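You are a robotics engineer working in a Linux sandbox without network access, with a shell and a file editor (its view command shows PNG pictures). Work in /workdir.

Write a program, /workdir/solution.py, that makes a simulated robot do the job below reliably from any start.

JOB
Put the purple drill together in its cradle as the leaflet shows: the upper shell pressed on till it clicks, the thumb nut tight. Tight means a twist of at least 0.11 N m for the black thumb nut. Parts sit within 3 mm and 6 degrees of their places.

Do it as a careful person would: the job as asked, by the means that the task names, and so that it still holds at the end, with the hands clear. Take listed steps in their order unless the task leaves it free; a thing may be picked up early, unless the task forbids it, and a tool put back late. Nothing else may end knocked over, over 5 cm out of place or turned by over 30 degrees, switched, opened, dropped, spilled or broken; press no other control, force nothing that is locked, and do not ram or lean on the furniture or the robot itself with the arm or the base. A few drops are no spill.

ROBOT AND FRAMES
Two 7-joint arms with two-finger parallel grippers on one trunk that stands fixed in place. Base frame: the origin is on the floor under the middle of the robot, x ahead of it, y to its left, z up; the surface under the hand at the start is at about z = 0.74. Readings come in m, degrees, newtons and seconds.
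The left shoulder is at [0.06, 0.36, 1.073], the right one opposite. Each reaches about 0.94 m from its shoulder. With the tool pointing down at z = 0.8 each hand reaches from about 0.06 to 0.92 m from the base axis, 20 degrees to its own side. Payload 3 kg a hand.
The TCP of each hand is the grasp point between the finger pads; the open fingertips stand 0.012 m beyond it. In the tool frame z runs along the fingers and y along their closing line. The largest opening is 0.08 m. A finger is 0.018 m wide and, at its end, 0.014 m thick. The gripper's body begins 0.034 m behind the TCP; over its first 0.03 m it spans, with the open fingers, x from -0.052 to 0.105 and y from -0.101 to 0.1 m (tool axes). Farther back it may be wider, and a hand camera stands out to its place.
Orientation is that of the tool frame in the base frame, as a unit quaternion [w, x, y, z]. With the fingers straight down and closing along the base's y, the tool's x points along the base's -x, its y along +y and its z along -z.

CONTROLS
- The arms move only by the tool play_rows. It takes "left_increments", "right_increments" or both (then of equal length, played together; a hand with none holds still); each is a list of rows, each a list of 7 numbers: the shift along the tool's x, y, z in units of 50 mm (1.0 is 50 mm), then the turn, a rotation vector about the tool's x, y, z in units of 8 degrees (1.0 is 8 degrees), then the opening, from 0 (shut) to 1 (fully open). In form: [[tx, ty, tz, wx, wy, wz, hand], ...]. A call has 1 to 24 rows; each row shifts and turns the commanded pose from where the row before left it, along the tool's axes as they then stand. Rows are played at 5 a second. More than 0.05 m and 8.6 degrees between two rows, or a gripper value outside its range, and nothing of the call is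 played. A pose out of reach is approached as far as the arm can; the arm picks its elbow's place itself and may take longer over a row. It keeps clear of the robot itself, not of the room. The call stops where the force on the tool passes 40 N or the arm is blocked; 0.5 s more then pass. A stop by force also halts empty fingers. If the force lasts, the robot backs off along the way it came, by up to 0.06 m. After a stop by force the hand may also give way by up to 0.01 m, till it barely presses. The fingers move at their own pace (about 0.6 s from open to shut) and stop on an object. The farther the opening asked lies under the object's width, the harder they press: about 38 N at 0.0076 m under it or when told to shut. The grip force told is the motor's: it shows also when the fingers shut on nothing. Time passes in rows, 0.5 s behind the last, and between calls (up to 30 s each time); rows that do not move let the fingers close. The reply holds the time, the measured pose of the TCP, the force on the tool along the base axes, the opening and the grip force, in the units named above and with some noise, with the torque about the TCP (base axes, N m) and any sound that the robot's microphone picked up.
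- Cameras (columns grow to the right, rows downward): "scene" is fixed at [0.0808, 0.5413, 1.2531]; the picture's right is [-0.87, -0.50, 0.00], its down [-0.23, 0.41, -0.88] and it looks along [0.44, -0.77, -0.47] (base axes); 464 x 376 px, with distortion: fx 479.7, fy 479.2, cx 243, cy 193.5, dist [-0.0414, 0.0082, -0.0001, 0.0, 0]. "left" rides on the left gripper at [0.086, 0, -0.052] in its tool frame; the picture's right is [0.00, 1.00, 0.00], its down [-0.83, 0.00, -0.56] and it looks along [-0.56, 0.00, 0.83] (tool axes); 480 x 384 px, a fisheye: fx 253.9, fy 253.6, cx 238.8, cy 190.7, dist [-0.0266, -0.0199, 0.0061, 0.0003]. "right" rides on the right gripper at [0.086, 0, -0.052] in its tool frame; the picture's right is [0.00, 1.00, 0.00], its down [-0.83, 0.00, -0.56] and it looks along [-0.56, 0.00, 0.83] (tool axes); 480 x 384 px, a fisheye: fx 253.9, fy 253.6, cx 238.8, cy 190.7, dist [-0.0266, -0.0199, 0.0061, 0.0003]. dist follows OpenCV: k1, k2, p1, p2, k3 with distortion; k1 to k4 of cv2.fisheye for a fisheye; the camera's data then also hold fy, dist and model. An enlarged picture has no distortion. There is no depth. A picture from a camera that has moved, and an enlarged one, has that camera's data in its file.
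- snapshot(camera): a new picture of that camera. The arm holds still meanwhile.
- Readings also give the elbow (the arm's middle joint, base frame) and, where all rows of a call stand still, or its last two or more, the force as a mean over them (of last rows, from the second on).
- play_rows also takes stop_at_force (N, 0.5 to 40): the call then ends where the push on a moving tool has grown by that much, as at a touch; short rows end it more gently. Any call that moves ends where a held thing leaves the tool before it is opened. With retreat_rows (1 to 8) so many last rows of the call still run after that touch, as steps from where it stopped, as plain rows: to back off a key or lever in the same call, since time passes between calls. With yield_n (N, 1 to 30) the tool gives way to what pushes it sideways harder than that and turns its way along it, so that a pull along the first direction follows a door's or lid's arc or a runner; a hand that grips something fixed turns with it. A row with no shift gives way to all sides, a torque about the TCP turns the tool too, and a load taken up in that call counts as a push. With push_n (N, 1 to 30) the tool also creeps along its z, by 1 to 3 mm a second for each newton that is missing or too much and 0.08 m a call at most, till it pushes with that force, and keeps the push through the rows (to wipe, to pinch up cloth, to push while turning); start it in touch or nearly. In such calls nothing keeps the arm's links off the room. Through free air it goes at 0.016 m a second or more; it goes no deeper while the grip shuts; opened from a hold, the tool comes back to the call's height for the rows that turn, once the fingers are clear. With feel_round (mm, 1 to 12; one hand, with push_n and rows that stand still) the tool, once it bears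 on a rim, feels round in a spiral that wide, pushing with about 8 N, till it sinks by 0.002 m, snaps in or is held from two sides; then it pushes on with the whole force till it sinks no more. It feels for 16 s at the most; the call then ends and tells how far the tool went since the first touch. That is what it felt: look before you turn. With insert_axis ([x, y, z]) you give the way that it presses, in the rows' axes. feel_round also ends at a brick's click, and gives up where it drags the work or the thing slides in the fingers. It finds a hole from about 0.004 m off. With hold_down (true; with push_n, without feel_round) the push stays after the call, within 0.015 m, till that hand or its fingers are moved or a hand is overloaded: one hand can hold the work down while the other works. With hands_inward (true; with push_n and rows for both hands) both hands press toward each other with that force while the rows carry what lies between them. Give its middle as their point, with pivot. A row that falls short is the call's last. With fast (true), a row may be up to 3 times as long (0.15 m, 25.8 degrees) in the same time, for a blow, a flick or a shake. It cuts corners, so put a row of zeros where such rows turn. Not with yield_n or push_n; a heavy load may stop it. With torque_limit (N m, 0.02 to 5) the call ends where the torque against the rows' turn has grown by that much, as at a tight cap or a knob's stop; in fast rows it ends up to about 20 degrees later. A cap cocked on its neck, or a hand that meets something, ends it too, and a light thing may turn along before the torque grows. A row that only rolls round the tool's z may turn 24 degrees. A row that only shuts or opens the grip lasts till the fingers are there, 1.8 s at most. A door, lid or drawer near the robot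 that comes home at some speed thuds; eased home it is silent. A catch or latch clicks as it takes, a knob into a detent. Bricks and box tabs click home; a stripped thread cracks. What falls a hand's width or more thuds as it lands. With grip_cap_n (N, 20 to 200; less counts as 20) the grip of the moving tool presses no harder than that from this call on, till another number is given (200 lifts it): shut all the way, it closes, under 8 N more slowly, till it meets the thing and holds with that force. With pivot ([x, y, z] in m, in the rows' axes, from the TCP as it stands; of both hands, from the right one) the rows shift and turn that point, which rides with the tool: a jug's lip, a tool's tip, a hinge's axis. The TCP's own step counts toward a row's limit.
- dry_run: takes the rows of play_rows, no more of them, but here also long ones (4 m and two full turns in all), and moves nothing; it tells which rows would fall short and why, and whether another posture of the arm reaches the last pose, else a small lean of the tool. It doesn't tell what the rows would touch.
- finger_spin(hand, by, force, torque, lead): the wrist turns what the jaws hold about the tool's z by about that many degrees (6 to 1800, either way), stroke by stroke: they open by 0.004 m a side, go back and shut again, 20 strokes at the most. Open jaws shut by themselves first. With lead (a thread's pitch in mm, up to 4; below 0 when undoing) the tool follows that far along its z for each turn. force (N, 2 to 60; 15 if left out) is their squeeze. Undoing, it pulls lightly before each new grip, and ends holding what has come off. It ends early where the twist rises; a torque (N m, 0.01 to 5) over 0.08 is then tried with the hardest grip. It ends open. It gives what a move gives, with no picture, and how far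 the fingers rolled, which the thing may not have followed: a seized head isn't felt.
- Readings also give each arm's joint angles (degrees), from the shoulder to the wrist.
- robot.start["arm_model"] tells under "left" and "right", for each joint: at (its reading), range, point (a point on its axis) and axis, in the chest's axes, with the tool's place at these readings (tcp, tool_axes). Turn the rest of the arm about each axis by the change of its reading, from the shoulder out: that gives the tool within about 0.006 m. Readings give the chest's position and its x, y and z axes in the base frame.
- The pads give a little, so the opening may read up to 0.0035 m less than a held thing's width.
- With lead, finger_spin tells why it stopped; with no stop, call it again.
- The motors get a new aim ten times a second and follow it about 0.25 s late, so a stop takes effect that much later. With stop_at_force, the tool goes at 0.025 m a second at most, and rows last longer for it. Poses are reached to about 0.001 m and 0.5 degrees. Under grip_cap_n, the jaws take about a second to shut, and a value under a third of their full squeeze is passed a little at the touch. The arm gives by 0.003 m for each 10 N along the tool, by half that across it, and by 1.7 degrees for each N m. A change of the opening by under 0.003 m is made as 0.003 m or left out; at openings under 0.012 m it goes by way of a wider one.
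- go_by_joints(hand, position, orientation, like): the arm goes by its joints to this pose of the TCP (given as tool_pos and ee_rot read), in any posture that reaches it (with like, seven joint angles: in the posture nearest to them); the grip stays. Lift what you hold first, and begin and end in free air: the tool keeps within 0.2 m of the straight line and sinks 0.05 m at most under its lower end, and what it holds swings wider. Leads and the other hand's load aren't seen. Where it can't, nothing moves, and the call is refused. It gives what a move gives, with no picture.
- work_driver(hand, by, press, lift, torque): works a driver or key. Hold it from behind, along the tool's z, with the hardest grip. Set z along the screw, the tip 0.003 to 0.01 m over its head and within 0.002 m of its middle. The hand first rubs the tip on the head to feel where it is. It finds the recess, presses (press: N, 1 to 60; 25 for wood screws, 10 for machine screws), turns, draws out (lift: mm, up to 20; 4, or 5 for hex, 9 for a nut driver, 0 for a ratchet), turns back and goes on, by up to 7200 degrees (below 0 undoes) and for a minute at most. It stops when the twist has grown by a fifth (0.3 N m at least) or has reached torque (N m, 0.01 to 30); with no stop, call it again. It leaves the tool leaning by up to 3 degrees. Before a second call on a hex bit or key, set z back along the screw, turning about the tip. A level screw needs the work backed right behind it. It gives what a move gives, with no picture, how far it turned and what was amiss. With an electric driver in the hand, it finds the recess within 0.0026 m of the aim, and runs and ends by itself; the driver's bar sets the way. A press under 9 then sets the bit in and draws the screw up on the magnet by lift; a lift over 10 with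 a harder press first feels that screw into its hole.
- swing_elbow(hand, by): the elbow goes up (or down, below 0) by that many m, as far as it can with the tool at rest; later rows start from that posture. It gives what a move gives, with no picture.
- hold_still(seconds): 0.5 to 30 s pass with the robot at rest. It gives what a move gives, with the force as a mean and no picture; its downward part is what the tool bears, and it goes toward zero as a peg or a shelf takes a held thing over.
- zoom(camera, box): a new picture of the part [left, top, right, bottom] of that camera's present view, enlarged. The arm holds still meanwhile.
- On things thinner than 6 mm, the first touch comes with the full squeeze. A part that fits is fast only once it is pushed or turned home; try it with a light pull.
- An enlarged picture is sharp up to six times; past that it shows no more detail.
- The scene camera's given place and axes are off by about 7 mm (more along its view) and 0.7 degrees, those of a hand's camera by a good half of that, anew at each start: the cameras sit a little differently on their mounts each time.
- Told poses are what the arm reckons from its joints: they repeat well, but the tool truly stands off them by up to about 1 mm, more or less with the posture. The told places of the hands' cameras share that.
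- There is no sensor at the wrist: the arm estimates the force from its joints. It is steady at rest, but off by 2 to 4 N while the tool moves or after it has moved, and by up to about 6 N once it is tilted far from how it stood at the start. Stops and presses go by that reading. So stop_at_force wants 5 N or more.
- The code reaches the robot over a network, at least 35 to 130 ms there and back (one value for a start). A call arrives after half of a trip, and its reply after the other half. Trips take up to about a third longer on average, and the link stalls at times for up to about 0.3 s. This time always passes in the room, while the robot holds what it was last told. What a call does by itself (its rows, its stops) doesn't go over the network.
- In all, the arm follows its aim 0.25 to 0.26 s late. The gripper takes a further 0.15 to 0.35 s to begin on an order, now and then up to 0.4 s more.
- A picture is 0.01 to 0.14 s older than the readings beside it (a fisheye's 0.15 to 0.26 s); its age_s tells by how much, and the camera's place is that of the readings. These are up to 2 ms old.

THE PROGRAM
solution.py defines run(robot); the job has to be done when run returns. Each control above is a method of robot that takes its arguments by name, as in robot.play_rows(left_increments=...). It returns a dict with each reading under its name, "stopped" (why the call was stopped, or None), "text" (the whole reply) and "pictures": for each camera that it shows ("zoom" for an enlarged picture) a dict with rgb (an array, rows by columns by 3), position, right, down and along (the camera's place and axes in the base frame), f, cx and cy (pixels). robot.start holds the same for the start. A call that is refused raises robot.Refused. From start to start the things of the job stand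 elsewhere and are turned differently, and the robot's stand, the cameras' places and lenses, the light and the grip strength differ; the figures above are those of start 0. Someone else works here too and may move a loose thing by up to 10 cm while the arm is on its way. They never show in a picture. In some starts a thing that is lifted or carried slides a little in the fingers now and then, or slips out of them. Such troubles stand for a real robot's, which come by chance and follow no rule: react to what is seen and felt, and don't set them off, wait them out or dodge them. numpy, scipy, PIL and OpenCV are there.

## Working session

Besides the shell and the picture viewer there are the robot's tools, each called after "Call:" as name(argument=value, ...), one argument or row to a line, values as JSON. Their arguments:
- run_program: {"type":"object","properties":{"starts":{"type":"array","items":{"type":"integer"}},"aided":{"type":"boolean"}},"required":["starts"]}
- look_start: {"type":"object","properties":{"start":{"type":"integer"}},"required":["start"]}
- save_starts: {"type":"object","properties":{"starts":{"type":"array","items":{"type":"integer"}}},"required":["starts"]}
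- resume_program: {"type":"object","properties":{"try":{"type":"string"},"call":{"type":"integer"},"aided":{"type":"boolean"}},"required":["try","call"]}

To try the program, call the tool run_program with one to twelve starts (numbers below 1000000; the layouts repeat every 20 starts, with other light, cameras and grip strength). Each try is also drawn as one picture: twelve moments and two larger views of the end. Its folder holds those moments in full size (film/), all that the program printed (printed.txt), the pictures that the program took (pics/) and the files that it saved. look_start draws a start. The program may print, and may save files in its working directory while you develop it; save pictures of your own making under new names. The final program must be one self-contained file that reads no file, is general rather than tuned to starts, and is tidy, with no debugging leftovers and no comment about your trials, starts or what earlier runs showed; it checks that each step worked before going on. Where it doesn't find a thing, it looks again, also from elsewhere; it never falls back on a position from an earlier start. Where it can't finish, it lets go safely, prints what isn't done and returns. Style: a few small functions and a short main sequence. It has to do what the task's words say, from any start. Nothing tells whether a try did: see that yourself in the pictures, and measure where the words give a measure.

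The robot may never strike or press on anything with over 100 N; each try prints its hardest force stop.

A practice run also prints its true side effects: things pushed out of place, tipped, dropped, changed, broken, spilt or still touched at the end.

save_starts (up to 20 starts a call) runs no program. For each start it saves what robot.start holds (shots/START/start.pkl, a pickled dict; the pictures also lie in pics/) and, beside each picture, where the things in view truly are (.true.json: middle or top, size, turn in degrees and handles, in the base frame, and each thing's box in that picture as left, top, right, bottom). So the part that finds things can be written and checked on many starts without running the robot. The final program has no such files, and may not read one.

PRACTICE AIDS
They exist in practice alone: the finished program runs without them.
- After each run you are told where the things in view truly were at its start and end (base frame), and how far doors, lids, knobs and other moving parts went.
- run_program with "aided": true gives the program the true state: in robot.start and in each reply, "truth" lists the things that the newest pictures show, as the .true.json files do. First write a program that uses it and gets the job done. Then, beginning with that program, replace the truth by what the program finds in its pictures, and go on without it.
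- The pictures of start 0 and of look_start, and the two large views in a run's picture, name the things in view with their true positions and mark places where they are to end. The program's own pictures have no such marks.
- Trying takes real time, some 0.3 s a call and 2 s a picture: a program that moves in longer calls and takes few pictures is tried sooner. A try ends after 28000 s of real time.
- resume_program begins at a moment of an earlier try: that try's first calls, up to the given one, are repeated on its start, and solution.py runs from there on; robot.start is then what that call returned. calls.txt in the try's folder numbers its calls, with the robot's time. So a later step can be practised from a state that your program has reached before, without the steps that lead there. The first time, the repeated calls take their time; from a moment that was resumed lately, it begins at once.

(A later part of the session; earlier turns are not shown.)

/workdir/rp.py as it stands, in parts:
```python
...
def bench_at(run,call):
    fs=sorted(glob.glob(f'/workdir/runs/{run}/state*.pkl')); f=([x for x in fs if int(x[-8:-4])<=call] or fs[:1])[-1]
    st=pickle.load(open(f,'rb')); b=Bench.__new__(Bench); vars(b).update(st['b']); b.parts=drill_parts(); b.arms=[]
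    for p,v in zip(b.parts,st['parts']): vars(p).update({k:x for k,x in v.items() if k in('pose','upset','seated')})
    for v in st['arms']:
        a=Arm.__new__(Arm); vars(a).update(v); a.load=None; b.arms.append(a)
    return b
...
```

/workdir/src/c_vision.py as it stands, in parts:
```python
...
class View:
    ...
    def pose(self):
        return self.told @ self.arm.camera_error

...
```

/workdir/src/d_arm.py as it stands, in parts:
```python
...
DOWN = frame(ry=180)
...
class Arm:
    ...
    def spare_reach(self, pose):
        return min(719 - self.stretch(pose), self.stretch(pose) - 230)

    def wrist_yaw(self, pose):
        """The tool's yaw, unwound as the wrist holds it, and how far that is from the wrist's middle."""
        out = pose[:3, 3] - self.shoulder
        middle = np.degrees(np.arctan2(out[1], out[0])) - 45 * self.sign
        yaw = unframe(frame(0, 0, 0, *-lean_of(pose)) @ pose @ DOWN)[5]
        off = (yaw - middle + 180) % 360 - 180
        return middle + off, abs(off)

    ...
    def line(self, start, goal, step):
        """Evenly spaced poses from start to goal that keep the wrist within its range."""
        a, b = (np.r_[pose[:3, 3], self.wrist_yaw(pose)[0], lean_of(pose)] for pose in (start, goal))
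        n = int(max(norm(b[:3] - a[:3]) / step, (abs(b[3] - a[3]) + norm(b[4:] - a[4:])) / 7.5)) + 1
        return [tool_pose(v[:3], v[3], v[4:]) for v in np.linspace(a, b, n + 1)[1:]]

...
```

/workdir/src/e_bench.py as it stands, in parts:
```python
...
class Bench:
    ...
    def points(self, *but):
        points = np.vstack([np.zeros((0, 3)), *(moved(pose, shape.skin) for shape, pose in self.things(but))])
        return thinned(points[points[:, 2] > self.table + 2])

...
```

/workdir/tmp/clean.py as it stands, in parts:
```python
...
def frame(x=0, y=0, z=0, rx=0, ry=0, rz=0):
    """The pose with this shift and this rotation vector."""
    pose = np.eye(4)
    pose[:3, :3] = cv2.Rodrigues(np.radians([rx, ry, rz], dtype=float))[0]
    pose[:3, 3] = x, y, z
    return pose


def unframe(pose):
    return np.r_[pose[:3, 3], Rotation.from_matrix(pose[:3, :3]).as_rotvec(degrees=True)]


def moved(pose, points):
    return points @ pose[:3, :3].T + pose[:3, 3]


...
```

```bash
cd /workdir && cat src/f_job.py && cat t64.py && cat rp.py
```

```text
# ---------------------------------------------------------------- moving a part

def sight(bench, arm, part):
    """Measure the part once more, with the hand already over it. Returns the view."""
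    was = part.pose
    view = arm.look(moved(was, part.shape.skin), 22)
    poses = [frame(*shift) @ was for shift in sorted(product(np.arange(-15, 16, 1.5), repeat=2), key=norm)]
    pose, merit = best_fit(part.shape, poses, view, ON_TABLE, bench.solids(part), step=2)
    if merit < 0.3 or apart(was, pose)[0] > 5:
        raise Mishap(f'the {part.name} is not where it was')
    part.pose = pose
    return view


def reach_for(arm, tool, approach):
    """Bring the fingers in gently from a little way off."""
    arm.settle(approach)
    if arm.feel(tool, 5, 9) or apart(arm.pose, tool)[0] > 2.5:
        raise Mishap('the fingers met something on their way in')
    arm.settle(tool)


def take(bench, part, plan):
    """Grip the part as planned, measure how it sits in the fingers, and lift it."""
    arm, others, tilt = plan.arm, bench.solids(part), 0.3 if plan.square else 5
    arm.grip = min(80, plan.opening)
    bench.travel(arm, part.pose @ plan.grip @ frame(z=-55))
    views = [sight(bench, arm, part)]
    reach_for(arm, part.pose @ plan.grip, part.pose @ plan.grip @ frame(z=-30))
    views.append(arm.look(moved(part.pose, part.shape.skin)))
    part.pose = fit(part.shape, part.pose, views, (1.5, 1.5, 1, tilt, tilt, 2), others, 1.2)[0]
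    arm.load, arm.held = part, inv(plan.grip)
    arm.set_grip(0)
    view = arm.look(moved(part.pose, part.shape.skin))
    part.pose, arm.plainness = fit(part.shape, part.pose, [view], (1.5, 1.5, 0.1, tilt, tilt, 2), others, 1.2)
    if abs(arm.opening + 1 - plan.width) > (3 if plan.square else 5) or arm.plainness < 0.25:
        let_go(arm, plan.opening)
        raise Mishap(f'the fingers did not close on the {part.name}')
    arm.held, arm.width = inv(view.tool) @ part.pose, arm.opening
    arm.go([raised(arm.aim, 45)])
    check_hold(arm)


def check_hold(arm):
    if abs(arm.opening - arm.width) > 3:
        raise Mishap(f'the {arm.load.name} slipped out of the fingers')


def measure_hold(bench, arm):
    """See whether the load has slid in the fingers, and note where it now sits. Returns False if that stays unknown."""
    shape, others = arm.load.shape, bench.solids(arm.load)
    view = arm.look(moved(arm.pose @ arm.held, shape.skin), 30)
    check_hold(arm)
    slides = sorted(product(range(-7, 8), range(-4, 10), range(-15, 16, 3)), key=norm)
    for swing in 0, 22, -22, 44, -44:
        poses = [view.tool @ frame(x, 0, z + 7, ry=swing + ry) @ frame(z=-7) @ arm.held for x, z, ry in slides]
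        pose, merit = best_fit(shape, poses, view, IN_HAND, others, axes=view.tool)
        if merit > 0.8 * arm.plainness:
            if seen_shift(shape, view.tool @ arm.held, pose, view, others) > (0.8 if shape is UPPER_SHELL else 1.2):
                arm.held = inv(view.tool) @ pose
            return True
    return False


def as_planned(plan):
    return max(apart(plan.grip, inv(plan.arm.held))) < 3


def let_go(arm, opening):
    """Open the fingers this far and draw them back."""
    arm.set_grip(opening)
    arm.rest()
    arm.load = None
    arm.go([arm.aim @ frame(z=-20), raised(arm.aim @ frame(z=-20), 30)])


def set_down(bench, part, plan):
    arm = plan.arm
    bench.travel(arm, raised(plan.goal, 30) @ inv(arm.held))
    if measure_hold(bench, arm) and not as_planned(plan):
        plan = setting_aside(bench, replace(plan, grip=inv(arm.held)), part)
        bench.travel(arm, raised(plan.goal, 30) @ inv(arm.held))
    arm.feel(raised(plan.goal, 0.3) @ inv(arm.held), 4, 8)
    check_hold(arm)
    let_go(arm, plan.width + RELEASE)
    part.pose = plan.goal
    if bench.stands(part, part.pose):
        part.upset, part.tried_grips = False, part.tried_grips[:-1]


def set_aside(bench, part, plan):
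    take(bench, part, plan)
    set_down(bench, part, plan)


def nudge(bench, part, plan):
    """Move the part over the mat with the shut fingers, which push it from behind or drag it by its top."""
    arm, start = plan.arm, part.pose @ plan.grip
    arm.grip = 0
    bench.travel(arm, raised(start, 35))
    if plan.action == 'push':
        reach_for(arm, start, raised(start, 25))
    else:
        arm.settle(raised(start, 6))
        arm.feel(raised(start, -6), 1, 6)
        arm.go([raised(arm.aim, -2)])
    arm.feel(plan.goal @ inv(part.pose) @ arm.aim, 4, 15)
    arm.go([raised(arm.aim, 45)])
    part.pose = plan.goal


def recover(bench):
    """Lift the hands clear of the table, and put down what they still hold."""
    for arm in bench.arms:
        arm.rest()
        part, arm.aim = arm.load, arm.pose
        if part:
            part.pose = frame(*(arm.pose @ arm.held)[:2, 3]) @ bench.upright(part.shape)
        arm.move(raised(arm.aim, max(0, bench.table + 130 - arm.aim[2, 3])))
        arm.rest(1)
        arm.load, arm.width = part if arm.opening > 2 else None, arm.opening
        if arm.load:
            set_down(bench, part, setting_aside(bench, Plan(0, arm, inv(arm.held), arm.opening + 1), part))


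# ---------------------------------------------------------------- seating a part

def sight_seat(bench, part, plan):
    """The plan, with its goal corrected by how the lower shell looks when the empty hand is over the seat."""
    arm = plan.arm
    arm.grip = plan.width + RELEASE
    bench.travel(arm, raised(plan.goal, part.entry + 12) @ plan.grip)
    view = arm.look(ring(*plan.goal[:2, 3], arm.shell[2, 3], max(55, part.shape.length / 2)))
    shell = fit(LOWER_SHELL, arm.shell, [view], (0.7, 0.7, 0.4, 0.08, 0.08, 0.3), bench.solids(shell=False), 0.8)[0]
    return replace(plan, goal=shell @ inv(arm.shell) @ plan.goal)


def allow_for_slide(bench, part, plan):
    """The plan, made good for the way in which the part now sits in the fingers."""
    if measure_hold(bench, plan.arm):
        anew = leaving(bench, replace(plan, grip=inv(plan.arm.held)), plan.goal, part.drop + 1, bench.points(part))
        if anew.cost < np.inf or as_planned(plan):
            return anew if anew.cost < np.inf else plan
    raise Mishap(f'the {part.name} has slid too far in the fingers')


def lower(bench, part, plan):
    """Lower the load into its seat. Where it meets a rim, try again a little to the side."""
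    arm, goal = plan.arm, plan.goal
    for x, y in [(0, 0), (0, 0), *ring(0, 0, 0, 0.9)[:-1:10, :2], *ring(0, 0, 0, 1.7)[:-1:5, :2]]:
        there, lift = frame(x, y) @ goal, max(plan.lift, part.proud)
        arm.settle(raised(there, part.entry + 2) @ inv(arm.held), moved(arm.held, part.shape.corners), 0.3)
        arm.move(raised(there, lift) @ inv(arm.held), step=2, stop_at_force=11 if part.shape is NUT else 7)
        check_hold(arm)
        height = (arm.pose @ arm.held - goal)[2, 3]
        if height < lift + 3:
            return
        arm.go([raised(arm.aim, part.entry + 4 - height)])
        plan = allow_for_slide(bench, part, plan)
    raise Mishap(f'the {part.name} did not go in')


def inspect(bench, arm, part):
    """Measure the part where it should now sit."""
    seat = arm.shell @ frame(*part.seat)
    view = arm.look(moved(seat, part.shape.skin), 16)
    poses = [raised(seat, z) @ frame(rx=rx, ry=ry)
             for z, rx, ry in product(range(14), *[(0, -5, 5, -10, 10, -15, 15)] * 2)]
    poses += [seat @ frame(*shift) for shift in product(*[np.linspace(-1.4, 1.4, 5)] * 2, range(part.proud + 1))]
    part.pose, merit = best_fit(part.shape, poses, view, (0.7, 0.7, 3, 3, 3, 1.5), bench.solids(part))
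    if merit < 0.25:
        raise Mishap(f'the {part.name} is not seen in its seat')


def sits(part, shell, proud):
    """Whether the part lies in its seat, or no higher over it than proud."""
    offs = [unframe(inv(shell @ frame(*part.seat)) @ part.pose @ same) for same in part.likenesses()]
    return any(norm(off[:2]) < 2.5 and -2.5 < off[2] < proud + 2 and norm(off[3:5]) < 5 and abs(off[5]) < 8
               for off in offs)


def upright_tool(bench, point, opening):
    """The arm and the upright tool pose that best suit this point of the lower shell's frame."""
    points, boxes = bench.points(), hand_boxes(opening)
    choices = [(arm, tool_pose(moved(arm.shell, point), yaw)) for arm in bench.arms for yaw in range(0, 360, 15)]
    return min(choices, key=lambda choice: strain(bench, *choice) + 0.05 * choice[0].wrist_yaw(choice[1])[1]
               + 2 * choice[0].sign - min(5, bench.room(raised(choice[1], 2), boxes, points)))


def press(bench, point, force):
    """Press down with the shut fingers on this point of the lower shell's frame. Returns the arm that did it."""
    arm, tool = upright_tool(bench, np.add(point, (0, 0, 12)), 0)
    arm.grip = 0
    bench.travel(arm, raised(tool, 25))
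    arm.go([raised(tool, 5)])
    arm.move(raised(tool, -6 - 0.4 * force), step=1.2, stop_at_force=force)
    arm.go([raised(tool, 40)])
    return arm


def put_in(bench, part, plan):
    """Carry the part to its seat and see that it is down in it; if it is not, give it a light push."""
    arm = plan.arm
    take(bench, part, plan)
    bench.travel(arm, raised(plan.goal, part.entry + 12) @ inv(arm.held))
    lower(bench, part, allow_for_slide(bench, part, plan))
    part.pose = plan.goal
    let_go(arm, plan.width + RELEASE)
    inspect(bench, arm, part)
    if not sits(part, arm.shell, part.proud) and not part.proud:
        points = moved(inv(arm.shell) @ part.pose, part.shape.skin)
        arm = press(bench, points[points[:, 2] > points[:, 2].max() - 2].mean(0), 9)
        inspect(bench, arm, part)
    if not sits(part, arm.shell, part.proud):
        raise Mishap(f'the {part.name} is not down in its seat')


def place(bench, part):
    """Get the part into its seat, first moving it or others aside where that is needed."""
    for _ in range(20):
        mover = next((other for other in bench.parts if other.upset), None) or in_the_way(bench) or part
        was_upset = mover.upset
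        bench.locate(mover)
        if mover is part and sits(part, bench.shell, part.proud):
            break
        if was_upset and not mover.upset:
            continue
        mover.upset = True
        plan = choose(bench, mover, seat=mover is part)
        mover.tried_grips += ((plan.arm, plan.grip),)
        if plan.action == 'seat':
            put_in(bench, part, sight_seat(bench, part, plan))
            break
        (set_aside if plan.action == 'set down' else nudge)(bench, mover, plan)
    else:
        raise Mishap(f'the {part.name} could not be got ready to go in')
    part.pose, part.upset, part.seated = bench.shell @ frame(*part.seat), False, True


# ---------------------------------------------------------------- closing the drill

def press_shut(bench, shell):
    """Press on the upper shell till it clicks, and see that it is down."""
    for point, force in product(((-5, 15, 22), (-18, -30, 22), (-10, 62, 28)), (30, 37)):
        arm = press(bench, point, force)
        inspect(bench, arm, shell)
        if any(ear.heard_click for ear in bench.arms) and sits(shell, arm.shell, 0):
            return
    raise Mishap('the upper shell did not click')


def tighten(bench, nut):
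    """Spin the nut down its stud till it is tight."""
    arm, tool = upright_tool(bench, np.add(nut.seat, (0, 0, 11)), 34)
    arm.grip, tight = 34, False
    bench.travel(arm, raised(tool, 30))
    for torque in [0.18] * 6 + [0.14] * 2:
        inspect(bench, arm, nut)
        height = (nut.pose - arm.shell)[2, 3] - nut.seat[2]
        if tight and height < 2.5:
            return arm.go([raised(arm.aim, 40)])
        arm.settle(raised(tool, max(0, height - 1)))
        arm.note(bench.robot.finger_spin(hand=arm.side, by=900, force=15, torque=torque, lead=0.8))
        arm.aim, tight = arm.pose, 'torque asked' in (arm.reply['stopped'] or '')
    raise Mishap('the thumb nut did not get tight')


def withdraw(bench):
    recover(bench)
    for arm in bench.arms:
        bench.park(arm)


def attempt(bench, step, *parts):
    """Do the step, getting clear and starting it again after each mishap. Returns whether it was done."""
    for mishaps in range(8):
        try:
            if mishaps:
                recover(bench)
            step(bench, *parts)
            return True
        except (Mishap, bench.robot.Refused) as mishap:
            print('Mishap:', mishap)
    return False


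def run(robot):
    bench = Bench(robot)
    *inner, shell, holder, nut = bench.parts
    steps = [('find the cradle and the parts', Bench.explore),
             *[(f'put in the {part.name}', place, part) for part in inner],
             ('put on the upper shell', place, shell), ('press it shut', press_shut, shell),
             ('put on the bit holder', place, holder),
             ('put on the thumb nut', place, nut), ('tighten it', tighten, nut)]
    try:
        while steps and attempt(bench, *steps[0][1:]):
            steps.pop(0)
    finally:
        attempt(bench, withdraw)
        print('Not done: ' + ', '.join(step[0] for step in steps) if steps else 'The drill is together.')
from t63 import *
def ndesc(b,p,part):
    if not p: return 'none'
    tool=part.pose@p.grip; sh=(p.goal-part.pose)[:2,3]
    return f'{p.action} {p.arm.side} cost {p.cost:.0f} shift {sh.round(0)} tip {(moved(tool,np.array([0,0,12.]))-part.pose[:3,3]).round(0)} zaxis {tool[:3,2].round(2)} yaxis {tool[:3,1].round(2)} spare {p.arm.spare_reach(tool):.0f}'
if __name__=='__main__':
  for run,idx,poses in ('035_start152',5,[None,(875.9,-126.3,749.9,0,0,-144.6),(868.9,-131.1,752.3,35.4,11.4,-140.4)]),('034_start138',5,[None]),('035_start159',0,[None]):
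    b=bench_at(run,125); part=b.parts[idx]
    for p in poses:
        if p: part.pose=frame(*p)
        t=time.time(); r=nudging(b,part,np.inf); print(run,unframe(part.pose).round(0),ndesc(b,r,part),f'{time.time()-t:.0f}s',flush=True)
"offline replay helpers"
from dev import *
import __main__, glob, json
from pic import pic
class _R: pass
def bench_at(run,call):
    fs=sorted(glob.glob(f'/workdir/runs/{run}/state*.pkl')); f=([x for x in fs if int(x[-8:-4])<=call] or fs[:1])[-1]
    st=pickle.load(open(f,'rb')); b=Bench.__new__(Bench); vars(b).update(st['b']); b.parts=drill_parts(); b.arms=[]
    for p,v in zip(b.parts,st['parts']): vars(p).update({k:x for k,x in v.items() if k in('pose','upset','seated')})
    for v in st['arms']:
        a=Arm.__new__(Arm); vars(a).update(v); a.load=None; b.arms.append(a)
    return b
def view_at(b,run,call,side,opening=None):
    arm=[a for a in b.arms if a.side[0]==side[0]][0]
    if opening is not None: arm.opening=opening
    return View(arm,picture(pic(run,call)))
```

```bash
cd /workdir && cat src/a_geometry.py src/b_models.py src/d_arm.py; cat t63.py
```

```text
"""Put the purple drill together in its cradle.

Lengths are in mm and angles in degrees. A pose is a 4 x 4 matrix in the base frame.
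Every part has a small 3-D model. It is found by its colours, measured by fitting the
model's edges to enlarged hand-camera pictures, and measured again in the fingers.
"""
from dataclasses import dataclass, replace
from functools import cache
from itertools import product

import cv2
import numpy as np
from numpy.linalg import inv, norm
from scipy.linalg import block_diag
from scipy.ndimage import maximum_filter
from scipy.optimize import least_squares
from scipy.spatial import ConvexHull, KDTree
from scipy.spatial.transform import Rotation


class Mishap(Exception):
    """A step went wrong and may be tried again."""


# ---------------------------------------------------------------- geometry

def frame(x=0, y=0, z=0, rx=0, ry=0, rz=0):
    """The pose with this shift and this rotation vector."""
    pose = np.eye(4)
    pose[:3, :3] = cv2.Rodrigues(np.radians([rx, ry, rz], dtype=float))[0]
    pose[:3, 3] = x, y, z
    return pose


def unframe(pose):
    return np.r_[pose[:3, 3], Rotation.from_matrix(pose[:3, :3]).as_rotvec(degrees=True)]


def moved(pose, points):
    return points @ pose[:3, :3].T + pose[:3, 3]


def raised(pose, height):
    return frame(z=height) @ pose


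def apart(a, b):
    """Distance and angle between two poses."""
    step = unframe(inv(a) @ b)
    return norm(step[:3]), norm(step[3:])


def tilt_of(pose):
    return np.degrees(np.arccos(np.clip(pose[2, 2], -1, 1)))


def box(x0, x1, y0, y1, z0, z1):
    return np.array(list(product((x0, x1), (y0, y1), (z0, z1))), float)


def ring(x, y, z, radius, start=0, end=360):
    a = np.radians(np.linspace(start, end, round((end - start) / 9) + 1))
    return np.c_[x + radius * np.cos(a), y + radius * np.sin(a), np.full(len(a), z)]


def rod(x0, x1, radius, end_radius=None):
    """A cylinder or cone along x."""
    return np.vstack([ring(0, 0, x0, radius), ring(0, 0, x1, end_radius or radius)])[:, [2, 0, 1]]


def post(x, y, radius, z0, z1):
    return np.vstack([ring(x, y, z0, radius), ring(x, y, z1, radius)])


def prism(corners, z0, z1):
    return np.array([(x, y, z) for x, y in corners for z in (z0, z1)], float)


def slab(x0, x1, y0, y1, z0, z1, radius):
    """A box with round upright corners."""
    return np.vstack([post(x, y, radius, z0, z1)
                      for x in (x0 + radius, x1 - radius) for y in (y0 + radius, y1 - radius)])


def line(z, *corners):
    return np.array([(x, y, z) for x, y in corners], float)


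def rectangle(x0, x1, y0, y1, z):
    return line(z, (x0, y0), (x1, y0), (x1, y1), (x0, y1), (x0, y0))


def skin(solid, step=3):
    """Points all over the surface of a convex solid."""
    points = []
    for a, b, c in solid[ConvexHull(solid).simplices]:
        n = int(max(norm(a - b), norm(b - c), norm(c - a)) / step) + 1
        i, j = np.triu_indices(n + 1)
        points.append(a + np.outer(j / n, b - a) + np.outer(i / n, c - b))
    points = np.vstack(points)
    return points[np.unique(np.round(points / (0.5 * step)), axis=0, return_index=True)[1]]


class Solid:
    """A coloured convex body: its corners, its faces (outward normal and offset) and a ball around it."""

    def __init__(self, colour, corners, faces=None):
        self.colour, self.corners = colour, corners
        self.faces = np.unique(ConvexHull(corners).equations.round(5), axis=0) if faces is None else faces
        self.centre = corners.mean(0)
        self.radius = norm(corners - self.centre, axis=1).max()

    def at(self, pose):
        return Solid(self.colour, moved(pose, self.corners), self.faces @ inv(pose))

    def contains(self, points):
        return (points @ self.faces[:, :3].T + self.faces[:, 3]).max(1) < 0


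def hidden(points, eye, solids):
    """Which points lie behind one of these solids, seen from eye."""
    covered = np.zeros(len(points), bool)
    rays = (points - eye) / norm(points - eye, axis=1, keepdims=True)
    for solid in solids:
        way = solid.centre - eye
        near = np.flatnonzero(way @ way - (rays @ way) ** 2 < solid.radius ** 2)
        normals, offsets = solid.faces[:, :3], solid.faces[:, 3] + 0.05
        here, there = points[near] @ normals.T + offsets, normals @ eye + offsets
        cut = here / (here - there + 1e-12)
        enter = np.where((here > 0) & (there < 0), cut, 0).max(1)
        leave = np.where((here < 0) & (there > 0), cut, 1).min(1)
        covered[near] |= (enter < leave) & ~((here > 0) & (there > 0)).any(1)
    return covered


def hull_edges(solid):
    """Each edge of a convex solid with the normals of the two faces that meet there."""
    hull = ConvexHull(solid)
    normals = hull.equations[:, :3]
    for face, k in product(range(len(normals)), range(3)):
        other = hull.neighbors[face, k]
        if other > face and normals[face] @ normals[other] < 0.9999:
            yield *solid[np.delete(hull.simplices[face], k)], normals[face], normals[other]


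class Shape:
    """Coloured convex solids. Those in `crisp` show their edges, rounded by a radius; so do the lines in `marks`."""

    def __init__(self, crisp=(), soft=(), marks=()):
        self.solids = [Solid(*solid[:2]) for solid in (*soft, *crisp)]
        self.colours = sorted({solid.colour for solid in self.solids})
        self.corners = np.vstack([solid.corners for solid in self.solids])
        self.length = np.ptp(self.corners, axis=0).max()
        self.skin = np.vstack([skin(solid.corners) for solid in self.solids])
        edges = [(*edge, edge[2] @ edge[3] < 0.9, radius) for _, solid, radius in crisp for edge in hull_edges(solid)]
        for mark in marks:
            facing = np.array([0, 0, np.copysign(1, mark[0, 2])])
            edges += [(a, b, facing, facing, True, 0) for a, b in zip(mark, mark[1:])]
        samples = []
        for a, b, *rest in edges:
            length = norm(b - a)
            margin, n = (max(1, rest[-1]) / length if length > 6 else 0), max(1, int(length / 1.2))
            samples += [(a + (b - a) * (margin + (1 - 2 * margin) * (i + 0.5) / n), (b - a) / length, *rest)
                        for i in range(n)]
        self.points, self.tangents, self.one, self.other, self.sharp, self.radii = map(np.array, zip(*samples))

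    def edges_from(self, eye):
        """The edge points that can be seen from eye, and their directions."""
        one, other = (((eye - self.points) * normal).sum(1) > 0 for normal in (self.one, self.other))
        shown = np.flatnonzero((one != other) | (one & self.sharp))
        shown = shown[~hidden(self.points[shown], eye, self.solids)]
        points, tangents, out = self.points[shown], self.tangents[shown], (self.one + self.other)[shown]
        across = np.cross(tangents, points - eye)
        bulge = np.where((one != other)[shown, None], across * (across * out).sum(1, keepdims=True), out)
        inward = 2 * out / (out ** 2).sum(1, keepdims=True)
        return points + self.radii[shown, None] * (bulge / norm(bulge, axis=1, keepdims=True) - inward), tangents

    def at(self, pose):
        return [solid.at(pose) for solid in self.solids]

    def bottom(self, pose):
        return moved(pose, self.corners)[:, 2].min()


def extents(pose, boxes):
    """The least and the greatest x, y, z of each box (x0, x1, y0, y1, z0, z1 about pose)."""
    middle = moved(pose, (boxes[:, 1::2] + boxes[:, ::2]) / 2)
    half = (boxes[:, 1::2] - boxes[:, ::2]) / 2 @ np.abs(pose[:3, :3]).T
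    return middle - half, middle + half


def within(points, low, high):
    return points.take(np.flatnonzero(cv2.inRange(points[None], low, high)), axis=0) if len(points) else points


def clearance(pose, boxes, points, most=12.5):
    """The least distance from the boxes about pose to the points; below 0 inside."""
    lows, highs = extents(pose, boxes)
    points = within(points, lows.min(0) - most, highs.max(0) + most)
    for limits, low, high in zip(boxes, lows, highs):
        near = (within(points, low - most, high + most) - pose[:3, 3]) @ pose[:3, :3]
        if len(near):
            outside = np.maximum(limits[::2] - near, near - limits[1::2])
            most = min(most, (norm(np.maximum(outside, 0), axis=1) + np.minimum(outside.max(1), 0)).min())
        if most < 0:
            break
    return most


def thinned(points, cell=(2, 2, 7)):
    """The highest of these points in each little cell."""
    points = points[np.argsort(-points[:, 2])]
    return points[np.unique(np.floor(points / cell) @ [1e8, 1e4, 1], return_index=True)[1]]


# ---------------------------------------------------------------- the drill
# The lower shell's frame lies in its top face, x toward the chuck and y toward the head.

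SHELL_HEIGHT = 39
STUD = (-46, -78.5)
HEAD = slab(-69, 69, 40.5, 98.5, 0, 1, 6)[:, :2]
FOOT = slab(-62, 47, -98.5, -58.5, 0, 1, 6)[:, :2]
NECK = [(-30, 41), (20, 41), (20, 3), (9, -11), (-30, 18)]
HANDLE = [(-30, 18), (10, -5), (2.5, -59), (-44, -59)]

LOWER_SHELL = Shape(
    crisp=[('grey', post(*STUD, 2.45, 0, 48.5), 0)],
    soft=[('wood', slab(-90.5, 90, 19, 120, -38, -9, 28)), ('wood', box(70, 114, 28, 111, -38, -9)),
          ('wood', slab(-83, 68.5, -120, -37, -38, -9, 24)),
          ('wood', prism([(-51, 22), (41, 22), (41, -5), (27, -40), (-61, -40)], -38, -9)),
          *[('purple', prism(outline, -9, 0)) for outline in (HEAD, FOOT, NECK, HANDLE)]],
    marks=[line(0, (4.6, 63), (4.6, 50.9), (-60.6, 50.9), (-60.6, 88.1), (4.6, 88.1), (4.6, 76)),
           line(0, (7.9, 63), (7.9, 46.9), (61.6, 46.9), (61.6, 57)),
           line(0, (7.9, 76), (7.9, 92.1), (61.6, 92.1), (61.6, 82)),
           rectangle(-11.6, 13.6, 34.4, 44.6, 0), rectangle(-29.6, -6.4, -53.1, -11.9, 0),
           line(0, (9.6, 31.1), (-19.6, 31.1), (-19.6, -2.1), (9.6, -2.1), (9.6, 6)),
           line(0, (-26, -92.1), (-31.6, -92.1), (-31.6, -70.9), (7.6, -70.9), (7.6, -92.1), (2, -92.1)),
           line(0, (39.6, -68.9), (22.4, -68.9), (22.4, -88.1), (39.6, -88.1)),
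           line(0, (-54, 98.5), (62, 98.5)), line(0, (-69, 56), (-69, 84)),
           line(0, (69, 46), (69, 57)), line(0, (69, 82), (69, 92)),
           line(0, (30, 40.5), (62, 40.5)), line(0, (-54, 40.5), (-38, 40.5)),
           line(0, (12, -58.5), (40, -58.5)), line(0, (-62, -92), (-62, -65)),
           line(0, (-54, -98.5), (-27, -98.5)), line(0, (3, -98.5), (40, -98.5)),
           line(0, (47, -72), (47, -64)), line(0, (47, -93), (47, -85))])

GEARBOX = Shape(crisp=[
    ('grey', box(-68.5, -62.5, -22, -5.4, -22, 22), 0.5), ('grey', box(-68.5, -62.5, 5.4, 22, -22, 22), 0.5),
    ('grey', box(-62.5, -56.5, -22, 22, -22, 22), 0.5), ('grey', rod(-56.5, -16.2, 22), 0.6),
    ('grey', rod(-30.4, -26.3, 22.2), 0), ('grey', rod(-16.2, -6.4, 11), 0), ('black', rod(-6.4, 15.7, 21.3), 0),
    ('black', rod(19.6, 51.6, 19.2), 0), ('grey', np.vstack([rod(51.6, 60, 19, 17.4), rod(60, 68.6, 17.4, 11.5)]), 0)])

MOTOR = Shape(crisp=[
    ('black', rod(-35.8, -31.2, 16.1), 0.5), ('steel', rod(-31.2, 24, 18), 0.9), ('steel', rod(-15, 11.1, 18.3), 0),
    ('black', box(24, 28, -18, 18, -18, 18), 1), ('yellow', rod(28, 35.1, 3.9), 0)],
    marks=[rectangle(-27.9, -20.9, -4, 4, 18.1)])

TRIGGER = Shape(crisp=[('black', box(-14, 14, -16, 16, -12, 12), 1.1),
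                       ('red', box(13, 38.6, -8.2, 13.1, -6.4, 6.4), 1.4)],
                soft=[('grey', box(-10, 10, -11, 11, 11.8, 11.9))], marks=[rectangle(-10, 10, -11, 11, 12.2)])

SLIDER_BARS = [('red', box(-7, 7, -4.45, 4.45, -27, 27), 1.9), ('red', box(-12, 12, -4.5, 4.5, -5, 5), 1.1)]
STAND_BLOCK = ('wood', slab(-25, 25, -20, 20, -29, -5, 4), 0)
SLIDER, STAND, SLIDER_IN_STAND = Shape(SLIDER_BARS), Shape([STAND_BLOCK]), Shape([STAND_BLOCK, *SLIDER_BARS])

BOARD = Shape(crisp=[('green', box(-11, 11, -20, 20, -11, 2.2), 0.8),
                     *[('grey', box(-10, 10, y - 1.1, y + 1.1, 2, 11), 0) for y in 4.44 * np.arange(-4, 5)]])

LIGHT = Shape(crisp=[('grey', box(-8, 8, -9, 9, -9.85, 9.85), 0.55), ('yellow', box(7, 17.9, -5, 5, -4.9, 4.9), 1.8)])

CONTACTS = Shape(crisp=[('blue', box(-19, 19, -10, 10, -11, 11), 1),
                        *[('yellow', box(x - 0.9, x + 0.9, -25, -10, -5, 5), 0) for x in (-10, 10)]])

INLAY = np.vstack([ring(-8.5, -4.5, 21.1, 8.5, -16, 164), ring(-20.5, -46.5, 21.1, 8.5, 164, 344)])
UPPER_SHELL = Shape(
    crisp=[('purple', post(-27, -78.5, 2.5, 21, 28.3), 0)],
    soft=[*[('purple', np.vstack([prism(outline, 0, top - 8),
                                  prism(0.86 * (outline - np.mean(outline, 0)) + np.mean(outline, 0), top - 1, top)]))
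            for outline, top in ((HEAD, 26.6), (FOOT, 20.8), (np.array(NECK), 20.8), (np.array(HANDLE), 20.8))],
          ('black', box(0, 50, 64.5, 78.5, 26, 27)), ('black', prism(INLAY[:, :2], 20, 21))],
    marks=[rectangle(0, 50, 64.45, 78.55, 27.15), ring(*STUD, 21.05, 3.36), np.vstack([INLAY, INLAY[:1]]),
           np.array([(-6.65, 34.35, 23.7), (8.65, 34.35, 23.7), (8.65, 44.65, 26.75), (-6.65, 44.65, 26.75),
                     (-6.65, 34.35, 23.7)]),
           *[rectangle(x, x + 2.5, y - 4, y + 4, 27) for x in range(-49, -24, 6) for y in (61.5, 77.5)]])

HOLDER = Shape(crisp=[('orange', slab(-32, 32, -9, 9, -6, 6, 5), 0)],
               marks=[*(ring(x, 0, z, 3.2) for x in (-23, -4) for z in (-6, 6)),
                      line(7.5, (26, -0.55), (19.4, -1.9), (4, -1.9), (4, 1.9), (19.4, 1.9), (26, 0.55))])

NUT = Shape(crisp=[('black', post(0, 0, 11.1, -2.8, 9), 0), ('black', post(0, 0, 6.2, -9, -2.8), 0)],
            marks=[ring(0, 0, 9, 3.65), ring(0, 0, -9, 3.65)])


@dataclass
class Grip:
    """The fingers close along the part's y, turned by yaw, and reach past point by one of the depths.

    If need be they may stand to the side by up to slide. On a round grip they may roll about point.
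    """
    point: tuple
    yaw: float
    width: float
    depths: tuple
    cost: float = 0
    slide: float = 0
    round: bool = False


@dataclass(eq=False)
class Part:
    """A part, its seat in the lower shell's frame, and where it is now.

    It goes into its seat from the height entry, and may be let go up to drop above it.
    Till it is pressed or screwed home, it stands proud by so much.
    It looks the same after each of its turns about z, and after each of its flips about x and y.
    While it is upset, it may lie anyhow and its pose is only a guess.
    """
    name: str
    shape: Shape
    seat: tuple
    entry: float
    drop: float
    grips: list
    turns: tuple = (0,)
    flips: tuple = ()
    proud: int = 0
    pose: np.ndarray = None
    upset: bool = False
    seated: bool = False
    tried_grips: tuple = ()

    def likenesses(self):
        return [frame(0, 0, 0, *flip) @ frame(rz=turn) for flip in ((0, 0), *self.flips) for turn in self.turns]

    def rests(self):
        """The different ways in which the part can lie on a level of height 0, the upright one first."""
        found = []
        for rx, ry in (0, 0), (180, 0), (90, 0), (-90, 0), (0, 90), (0, -90):
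            rest = frame(rx=rx, ry=ry)
            known = any((rest @ same)[2, :3] @ other[2, :3] > 0.9 for same in self.likenesses() for other in found)
            if not known and np.ptp(moved(rest, self.shape.corners)[:, 2]) < 75:
                found.append(raised(rest, -self.shape.bottom(rest)))
        return found


def drill_parts():
    """The parts in the leaflet's order."""
    return [
        Part('gearbox', GEARBOX, (77, 69.5, 0), 22, 14,
             [Grip((4.5, 0, 0), 0, 43, (6, 4), 0, round=True), Grip((31, 0, 0), 0, 38, (6, 4), 12, round=True),
              Grip((-42, 0, 0), 0, 44, (6, 4), 16, round=True)], flips=((180, 0),)),
        Part('motor', MOTOR, (-24, 69.5, 0), 26, 17,
             [Grip((-2, 0, 0), 0, 36.2, (5.5, 4), 0, 14, round=True), Grip((-0.4, 0, 10), 90, 71, (18,), 30)],
             flips=((90, 0), (180, 0), (-90, 0))),
        Part('trigger switch', TRIGGER, (-5, 14.5, 0), 12, 5,
             [Grip((0, 0, 12), 0, 32, (10.5, 8), 0, 12), Grip((26, 2.5, 6), 0, 21.3, (10,), 20),
              Grip((12.5, 2.5, 12), 90, 53, (17,), 20, 8)]),
        Part('direction slider', SLIDER, (1, 39.5, 0), 27, 4,
             [Grip((0, y, 27), 90, 14, (13, 10), 0) for y in (-3, 3)]
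             + [Grip((x, 0, 27), 0, 9.2, (7,), 15) for x in (-3, 3)], (0, 180), ((180, 0),)),
        Part('speed board', BOARD, (-18, -32.5, 0), 11, 4,
             [Grip((0, 0, 11), 90, 20, (7,), 0, 16), Grip((0, 0, 11), 0, 40, (17, 14), 10, 12)], (0, 180)),
        Part('work light', LIGHT, (31, -78.5, 0), 10, 4,
             [Grip((0, 0, 9.8), 0, 18.2, (8.5,), 0, 11), Grip((5, 0, 9.8), 90, 26, (15, 12), 15, 9)],
             flips=((180, 0),)),
        Part('contact block', CONTACTS, (-12, -81.5, 0), 11, 4,
             [Grip((0, 0, 10.7), 0, 20.2, (5,), 0, 18), Grip((0, 0, 10.7), 90, 38, (17, 12), 10, 12)],
             flips=((0, 180),)),
        Part('upper shell', UPPER_SHELL, (0, 0, 0), 49, 0,
             [Grip((-14.5, -20, 20), 81, 44, (17,)), Grip((-17.5, -38, 20), 81, 45, (17,), 8),
              Grip((28, -78.5, 20), 0, 40, (17,), 30), Grip((-48, 69.5, 20), 0, 58, (17,), 30),
              Grip((42, 69.5, 20), 0, 58, (17,), 30)], proud=3),
        Part('bit holder', HOLDER, (-23, -78.5, 27.1), 28, 3,
             [Grip((x, 0, 6), 0, 18, (10, 7), abs(x - 6) / 3, 8) for x in (6, 20, -12)]
             + [Grip((0, 0, 6), 90, 64, (10,), 15, 6)]),
        Part('thumb nut', NUT, (*STUD, 42.8), 15.5, 7,
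             [Grip((0, 0, 9), yaw, 22, (10,), 0, 4) for yaw in range(0, 180, 15)], tuple(range(0, 360, 15)), proud=6)]


# ---------------------------------------------------------------- arms

DOWN = frame(ry=180)


def tool_pose(position, yaw, lean=(0, 0)):
    """The tool pointing down, turned by yaw, then leant about the base's x and y."""
    return frame(*position, *lean) @ frame(rz=yaw) @ DOWN


def lean_of(pose):
    axis = np.cross([0, 0, -1], pose[:3, 2])[:2]
    return axis / (norm(axis) + 1e-12) * np.degrees(np.arccos(np.clip(-pose[2, 2], -1, 1)))


@cache
def hand_boxes(opening):
    """The hand as boxes in the tool frame: x0, x1, y0, y1, z0, z1."""
    finger = np.array([(-9, 9, 0, 14.5, -8, 12), (-10, 10, 8, 21, -13, -5), (-11, 11, 8, 27, -34, -13)])
    finger = finger + np.array([0, 0, 1, 1, 0, 0]) * opening / 2
    body = [(-24, 24, -104, 104, -64, -34), (-33, 33, -104, 104, -100, -52), (-53, -29, -18, 18, -72, -38),
            (66, 106, -17, 17, -75, -34), (25, 80, -8, 8, -100, -55), (-75, 75, -105, 105, -140, -100),
            (-60, 60, -60, 60, -300, -140)]
    return np.vstack([finger, finger[:, [0, 1, 3, 2, 4, 5]] * [1, 1, -1, -1, 1, 1], body])


class Arm:
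    """One arm with its gripper and its camera."""

    def __init__(self, robot, side):
        self.robot, self.side = robot, side
        self.sign = 1 if side == 'left' else -1
        start = robot.start
        self.shoulder = 1000 * np.add(start['chest position'], start['arm_model'][side]['point'][0])
        self.heard_click, self.height_error = False, 0
        self.note(start)
        self.aim, self.grip = self.pose, 80
        self.lens = start['pictures'][side]
        self.mounts = [inv(self.pose) @ camera_pose(self.lens)]
        self.camera_error = np.eye(4)
        self.mat = self.shell = self.load = self.held = self.plainness = self.width = None

    def note(self, reply):
        w, x, y, z = reply[self.side + '_ee_rot']
        self.pose = frame(*1000 * np.array(reply[self.side + '_tool_pos']) - [0, 0, self.height_error],
                          *Rotation.from_quat([x, y, z, w]).as_rotvec(degrees=True))
        self.opening = 1000 * reply[self.side + '_opening']
        self.heard_click |= 'snap' in reply['text']
        self.reply = reply
        return reply

    def agree_with(self, other):
        """From now on reckon heights as the other arm does."""
        error = (self.shell - other.shell)[2, 3]
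        self.pose, self.aim, self.shell = (raised(pose, -error) for pose in (self.pose, self.aim, self.shell))
        self.height_error += error

    @property
    def mount(self):
        """Where the robot says that the camera sits on the tool."""
        return frame(*np.median([unframe(mount) for mount in self.mounts], axis=0))

    def blinds(self, pose):
        """The parts of the hand that stand in its camera's view."""
        return [Solid('black', box(*limits)).at(pose) for limits in hand_boxes(self.opening)[:7]]

    def stretch(self, pose):
        """The distance from the shoulder to the wrist."""
        joint = moved(pose, np.array([0, 0, -207])) - self.shoulder
        along = joint @ pose[:3, 2]
        return np.hypot(along, np.sqrt(joint @ joint - along ** 2) - 88)

    def spare_reach(self, pose):
        return min(719 - self.stretch(pose), self.stretch(pose) - 230)

    def wrist_yaw(self, pose):
        """The tool's yaw, unwound as the wrist holds it, and how far that is from the wrist's middle."""
        out = pose[:3, 3] - self.shoulder
        middle = np.degrees(np.arctan2(out[1], out[0])) - 45 * self.sign
        yaw = unframe(frame(0, 0, 0, *-lean_of(pose)) @ pose @ DOWN)[5]
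        off = (yaw - middle + 180) % 360 - 180
        return middle + off, abs(off)

    def reaches(self, pose):
        return self.spare_reach(pose) > 8 and self.wrist_yaw(pose)[1] < 157

    def drawn_in(self, pose, spare=25):
        """The pose, brought nearer to the shoulder if it is too far out, or away if it is too near."""
        way = (self.shoulder - pose[:3, 3])[:2] * np.sign(self.stretch(pose) - 470)
        for _ in range(200):
            if self.spare_reach(pose) >= spare:
                break
            pose = frame(*2 * way / norm(way)) @ pose
        return pose

    def line(self, start, goal, step):
        """Evenly spaced poses from start to goal that keep the wrist within its range."""
        a, b = (np.r_[pose[:3, 3], self.wrist_yaw(pose)[0], lean_of(pose)] for pose in (start, goal))
        n = int(max(norm(b[:3] - a[:3]) / step, (abs(b[3] - a[3]) + norm(b[4:] - a[4:])) / 7.5)) + 1
        return [tool_pose(v[:3], v[3], v[4:]) for v in np.linspace(a, b, n + 1)[1:]]

    def play(self, poses, **options):
        """Lead the tool through the poses. Returns why it was stopped, or None."""
        rows = []
        for pose in poses:
            rows.append([*map(float, unframe(inv(self.aim) @ pose) / [50, 50, 50, 8, 8, 8]), self.grip / 80])
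            self.aim = pose
        for i in range(0, len(rows), 24):
            reply = self.note(self.robot.play_rows(**{self.side + '_increments': rows[i:i + 24]}, **options))
            if reply['stopped']:
                self.aim = self.pose
                return reply['stopped']
        slack = unframe(inv(self.aim) @ self.pose)
        self.aim = self.aim @ frame(*slack * (0.3 if np.abs(slack).max() < 4 else 1))
        return None

    def move(self, goal, step=40, **options):
        return self.play(self.line(self.aim, goal, step), **options)

    def feel(self, goal, step, force):
        """Move gently till a touch. The force is a rough estimate, so a touch counts only if it comes twice."""
        return all(self.move(goal, step, stop_at_force=force) for _ in range(2))

    def go(self, stops):
        """Move through free air by way of these poses."""
        stopped = self.play([self.drawn_in(pose, 5)
                             for a, b in zip([self.aim, *stops], stops) for pose in self.line(a, b, 32)])
        if stopped:
            raise Mishap(f'the {self.side} arm was stopped: {stopped}')

    def settle(self, goal, points=np.zeros((1, 3)), tolerance=0.4):
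        """Repeat a move until these points, which ride with the tool, are level with their goal."""
        for _ in range(12):
            self.go([goal])
            if np.abs(moved(self.pose, points) - moved(goal, points))[:, :2].max() < tolerance:
                return

    def raise_elbow(self):
        """Keep the elbow up. Returns False if the shoulder has wound itself the wrong way round."""
        self.note(self.robot.swing_elbow(hand=self.side, by=0.3))
        angles = self.reply[self.side + '_joint angles']
        return abs(angles[2]) < 75

    def unwind(self):
        """Take up the present pose again, in a posture like the one at the start."""
        position, orientation = (list(self.reply[self.side + key]) for key in ('_tool_pos', '_ee_rot'))
        self.note(self.robot.go_by_joints(hand=self.side, position=position, orientation=orientation,
                                          like=self.robot.start[self.side + '_joint angles']))
        self.aim = self.pose

        self.grip = float(np.clip(opening, 0, 80))
        self.play([self.aim])

    def rest(self, seconds=0.5):
        return self.note(self.robot.hold_still(seconds=seconds))

    def look(self, points, margin=8):
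        """An enlarged picture of the place where these points are."""
        self.rest()
        lens, (height, width) = self.lens, self.lens['rgb'].shape[:2]
        camera = self.pose @ self.mount @ self.camera_error
        behind = hidden(points, camera[:3, 3], self.blinds(self.pose)[-1:])
        seen = moved(inv(camera), points if behind.all() else points[~behind])
        side = norm(seen[:, :2], axis=1, keepdims=True) + 1e-9
        angle = np.minimum(np.arctan2(side, seen[:, 2:]), 1)
        angle *= np.polyval([*lens['dist'][::-1], 1], angle ** 2)
        pixels = seen[:, :2] / side * angle * lens['f'] + [lens['cx'], lens['cy']]
        middle = np.clip((pixels.min(0) + pixels.max(0)) / 2, 30, [width - 30, height - 30])
        half = np.maximum(np.ptp(pixels, axis=0) / 2 + margin, 30)
        corners = np.clip([middle - half, middle + half], 0, [width, height])
        picture = self.robot.zoom(camera=self.side, box=[int(v) for v in corners.ravel()])['pictures']['zoom']
        view = View(self, picture)
        if self.shell is None:
            self.mounts.append(inv(self.pose) @ view.told)
        return view

from rp import *
exec(open('src/f_job.py').read())
def desc(b,p,part):
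    if not p.arm: return 'none'
    z=p.grip[:3,:3].T@[0,0,-1]; tool=part.pose@p.grip; pts=b.points(part)
    return f'{p.arm.side} cost {p.cost:.0f} w {p.width:.0f} open {p.opening:.0f} grip {unframe(p.grip)[:3].round(0)} lean {lean_of(tool).round(0)} yaw {p.arm.wrist_yaw(tool)[0]:.0f} spare {p.arm.spare_reach(tool):.0f} strain {strain(b,p.arm,tool):.0f} room {b.room(tool,hand_boxes(p.opening),pts):.1f} clutter {clearance(tool,hand_boxes(50),b.clutter):.1f}'
if __name__=='__main__':
  for run,idx,poses in ('035_start152',5,[None,(875.9,-126.3,749.9,0,0,-144.6),(868.9,-131.1,752.3,35.4,11.4,-140.4)]),('034_start138',5,[None]),('035_start159',0,[None]):
    b=bench_at(run,125); part=b.parts[idx]
    for p in poses:
        if p: part.pose=frame(*p)
        print(run,unframe(part.pose).round(0)); pts=b.points(part)
        print('  ',desc(b,easiest(b,part,pts),part)); print('   later',desc(b,easiest(b,part,b.outlook(part)),part))
        plans=sorted((taking(b,pl,part,part.pose,pts) for pl in holds(b,part)),key=lambda p:p.cost)
        print('  ',[round(p.cost) for p in plans[:12] if p.cost<1e9])
```

```bash
cd /workdir && ls runs/035_start152 runs/035_start152/film | head -60; ./lg3 035_start152 100 175 170
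```

```text
runs/035_start152:
calls.txt
film
film.png
fit001.jpg
fit002.jpg
fit003.jpg
fit004.jpg
fit005.jpg
fit006.jpg
fit007.jpg
fit008.jpg
fit009.jpg
fit010.jpg
fit011.jpg
fit012.jpg
fit013.jpg
fit014.jpg
fit015.jpg
fit016.jpg
fit017.jpg
fit018.jpg
fit019.jpg
fit020.jpg
fit021.jpg
log.txt
pics
printed.txt
solution.py
state0119.pkl

runs/035_start152/film:
00_0s.png
01_38s.png
02_84s.png
03_120s.png
04_228s.png
05_330s.png
06_536s.png
07_753s.png
08_960s.png
09_1124s.png
10_1406s.png
11_1631s.png
spot upper shell [732.7 166.9 740.1 0 0. -81.6] 
spot gearbox [888.6 -326.1 762.2 0 0 7.4] 
spot motor [746. -158.7 758.4 0 0 86.8] 
spot bit holder [858.5 -419.4 746.1 0 0 -179.5] 
spot direction slider [565.6 -86.2 769.1 0 0 116.3] 
spot trigger switch [686.2 -312.5 752.1 0 0. -38.1] 
spot speed board [586.5 -172.8 751.1 0 0 19.6] 
spot contact block [506.9 -242.8 751.1 0 0 154.1] 
spot work light [869.2 -131.1 749.9 0 0. -143.4] 
spot thumb nut [640. -16. 749.1 0 0 127.9] 
#119 [308s] place gearbox
spot work light [868.9 -131.2 749.9 0 0 -144.3] 
plan right cost 43 pitch 24 roll 9 w 0 open 0 lift 0 drag goal [806.9 -150.9 749.9 0 0 -144.3]
#125 [379s] drag work light
#133 touch6 F [0.9, 0.4, -0.4] pos [0.8767, -0.139, 0.7768] op 0.0 []
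#134 touch6 F [-0.2, 0.8, -0.6] pos [0.8768, -0.139, 0.7768] op 0.0 []
#156 recognise3 [871.8 -128.9 750. 1. 0.5 -144.9] [0.71]
FOUND work light [871.8 -128.9 749.9 0 0. -144.9] tilt 0 upset False 
spot work light [871.8 -129.1 749.9 0 0 -145.1] 
plan right cost 47 pitch -24 roll -9 w 0 open 0 lift 0 drag goal [818.5 -166.3 749.9 0 0 -145.1]
#162 [479s] drag work light
#168 touch6 F [-0.9, 0.4, 0.5] pos [0.8779, -0.1398, 0.7765] op 0.0 []
#169 touch6 F [-1.1, -0.2, 0.4] pos [0.8776, -0.1394, 0.7765] op 0.0 []
```

```bash
cd /workdir && cat > t65.py <<'EOF'
from t64 import *
b=bench_at('035_start152',125); part=b.parts[5]
print('shell',unframe(b.shell).round(1),'table',b.table)
pts=b.points(part)
im=np.full((800,800,3),255,np.uint8)
c=part.pose[:2,3]
def px(p): return (int(400-(p[1]-c[1])*3),int(400-(p[0]-c[0])*3))
for p in pts:
    h=int(np.clip((p[2]-740)*5,0,255)); cv2.circle(im,px(p),2,(255-h,0,h),-1)
for p in b.clutter: cv2.circle(im,px(p),2,(0,180,0),-1)
for p in moved(part.pose,part.shape.skin): cv2.circle(im,px(p),1,(0,0,0),-1)
s=b.arms[0].shoulder; d=(s[:2]-c)/norm(s[:2]-c)
cv2.line(im,px(c),px(c+100*d),(0,200,200),1)
cv2.imwrite('tmp/m.png',im)
for arm in b.arms:
  for pitch in (0,12,24,36):
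    out=c-arm.shoulder[:2]; a=np.degrees(np.arctan2(out[1],out[0]))
    for yaw in (0,90,180,270):
        t=frame(*c,752)@frame(rz=a)@frame(ry=-pitch)@frame(rz=yaw)@DOWN
        print(arm.side,pitch,yaw,round(arm.spare_reach(t)),round(arm.wrist_yaw(t)[1]),end=' | ')
    print()
EOF
OMP_NUM_THREADS=1 python t65.py; ls runs/035_start152/pics | head -40
```

```text
shell [770.8  -2.7 779.1  -0.   -0.  -89.9] table 740.08240678972
right 0 0 -43 45 | right 0 90 -43 45 | right 0 180 -43 135 | right 0 270 -43 135 | 
right 12 0 -6 45 | right 12 90 -6 45 | right 12 180 -6 135 | right 12 270 -6 135 | 
right 24 0 22 45 | right 24 90 22 45 | right 24 180 22 135 | right 24 270 22 135 | 
right 36 0 39 45 | right 36 90 39 45 | right 36 180 39 135 | right 36 270 39 135 | 
left 0 0 -147 45 | left 0 90 -147 135 | left 0 180 -147 135 | left 0 270 -147 45 | 
left 12 0 -110 45 | left 12 90 -110 135 | left 12 180 -110 135 | left 12 270 -110 45 | 
left 24 0 -81 45 | left 24 90 -81 135 | left 24 180 -81 135 | left 24 270 -81 45 | 
left 36 0 -62 45 | left 36 90 -62 135 | left 36 180 -62 135 | left 36 270 -62 45 | 
000_left.json
000_left.png
000_right.json
000_right.png
000_scene.json
000_scene.png
013_zoom.json
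013_zoom.png
018_zoom.json
018_zoom.png
028_zoom.json
028_zoom.png
033_zoom.json
033_zoom.png
038_zoom.json
038_zoom.png
043_zoom.json
043_zoom.png
048_zoom.json
048_zoom.png
052_zoom.json
052_zoom.png
063_zoom.json
063_zoom.png
069_zoom.json
069_zoom.png
075_zoom.json
075_zoom.png
081_zoom.json
081_zoom.png
087_zoom.json
087_zoom.png
093_zoom.json
093_zoom.png
099_zoom.json
099_zoom.png
110_zoom.json
110_zoom.png
115_zoom.json
115_zoom.png
```

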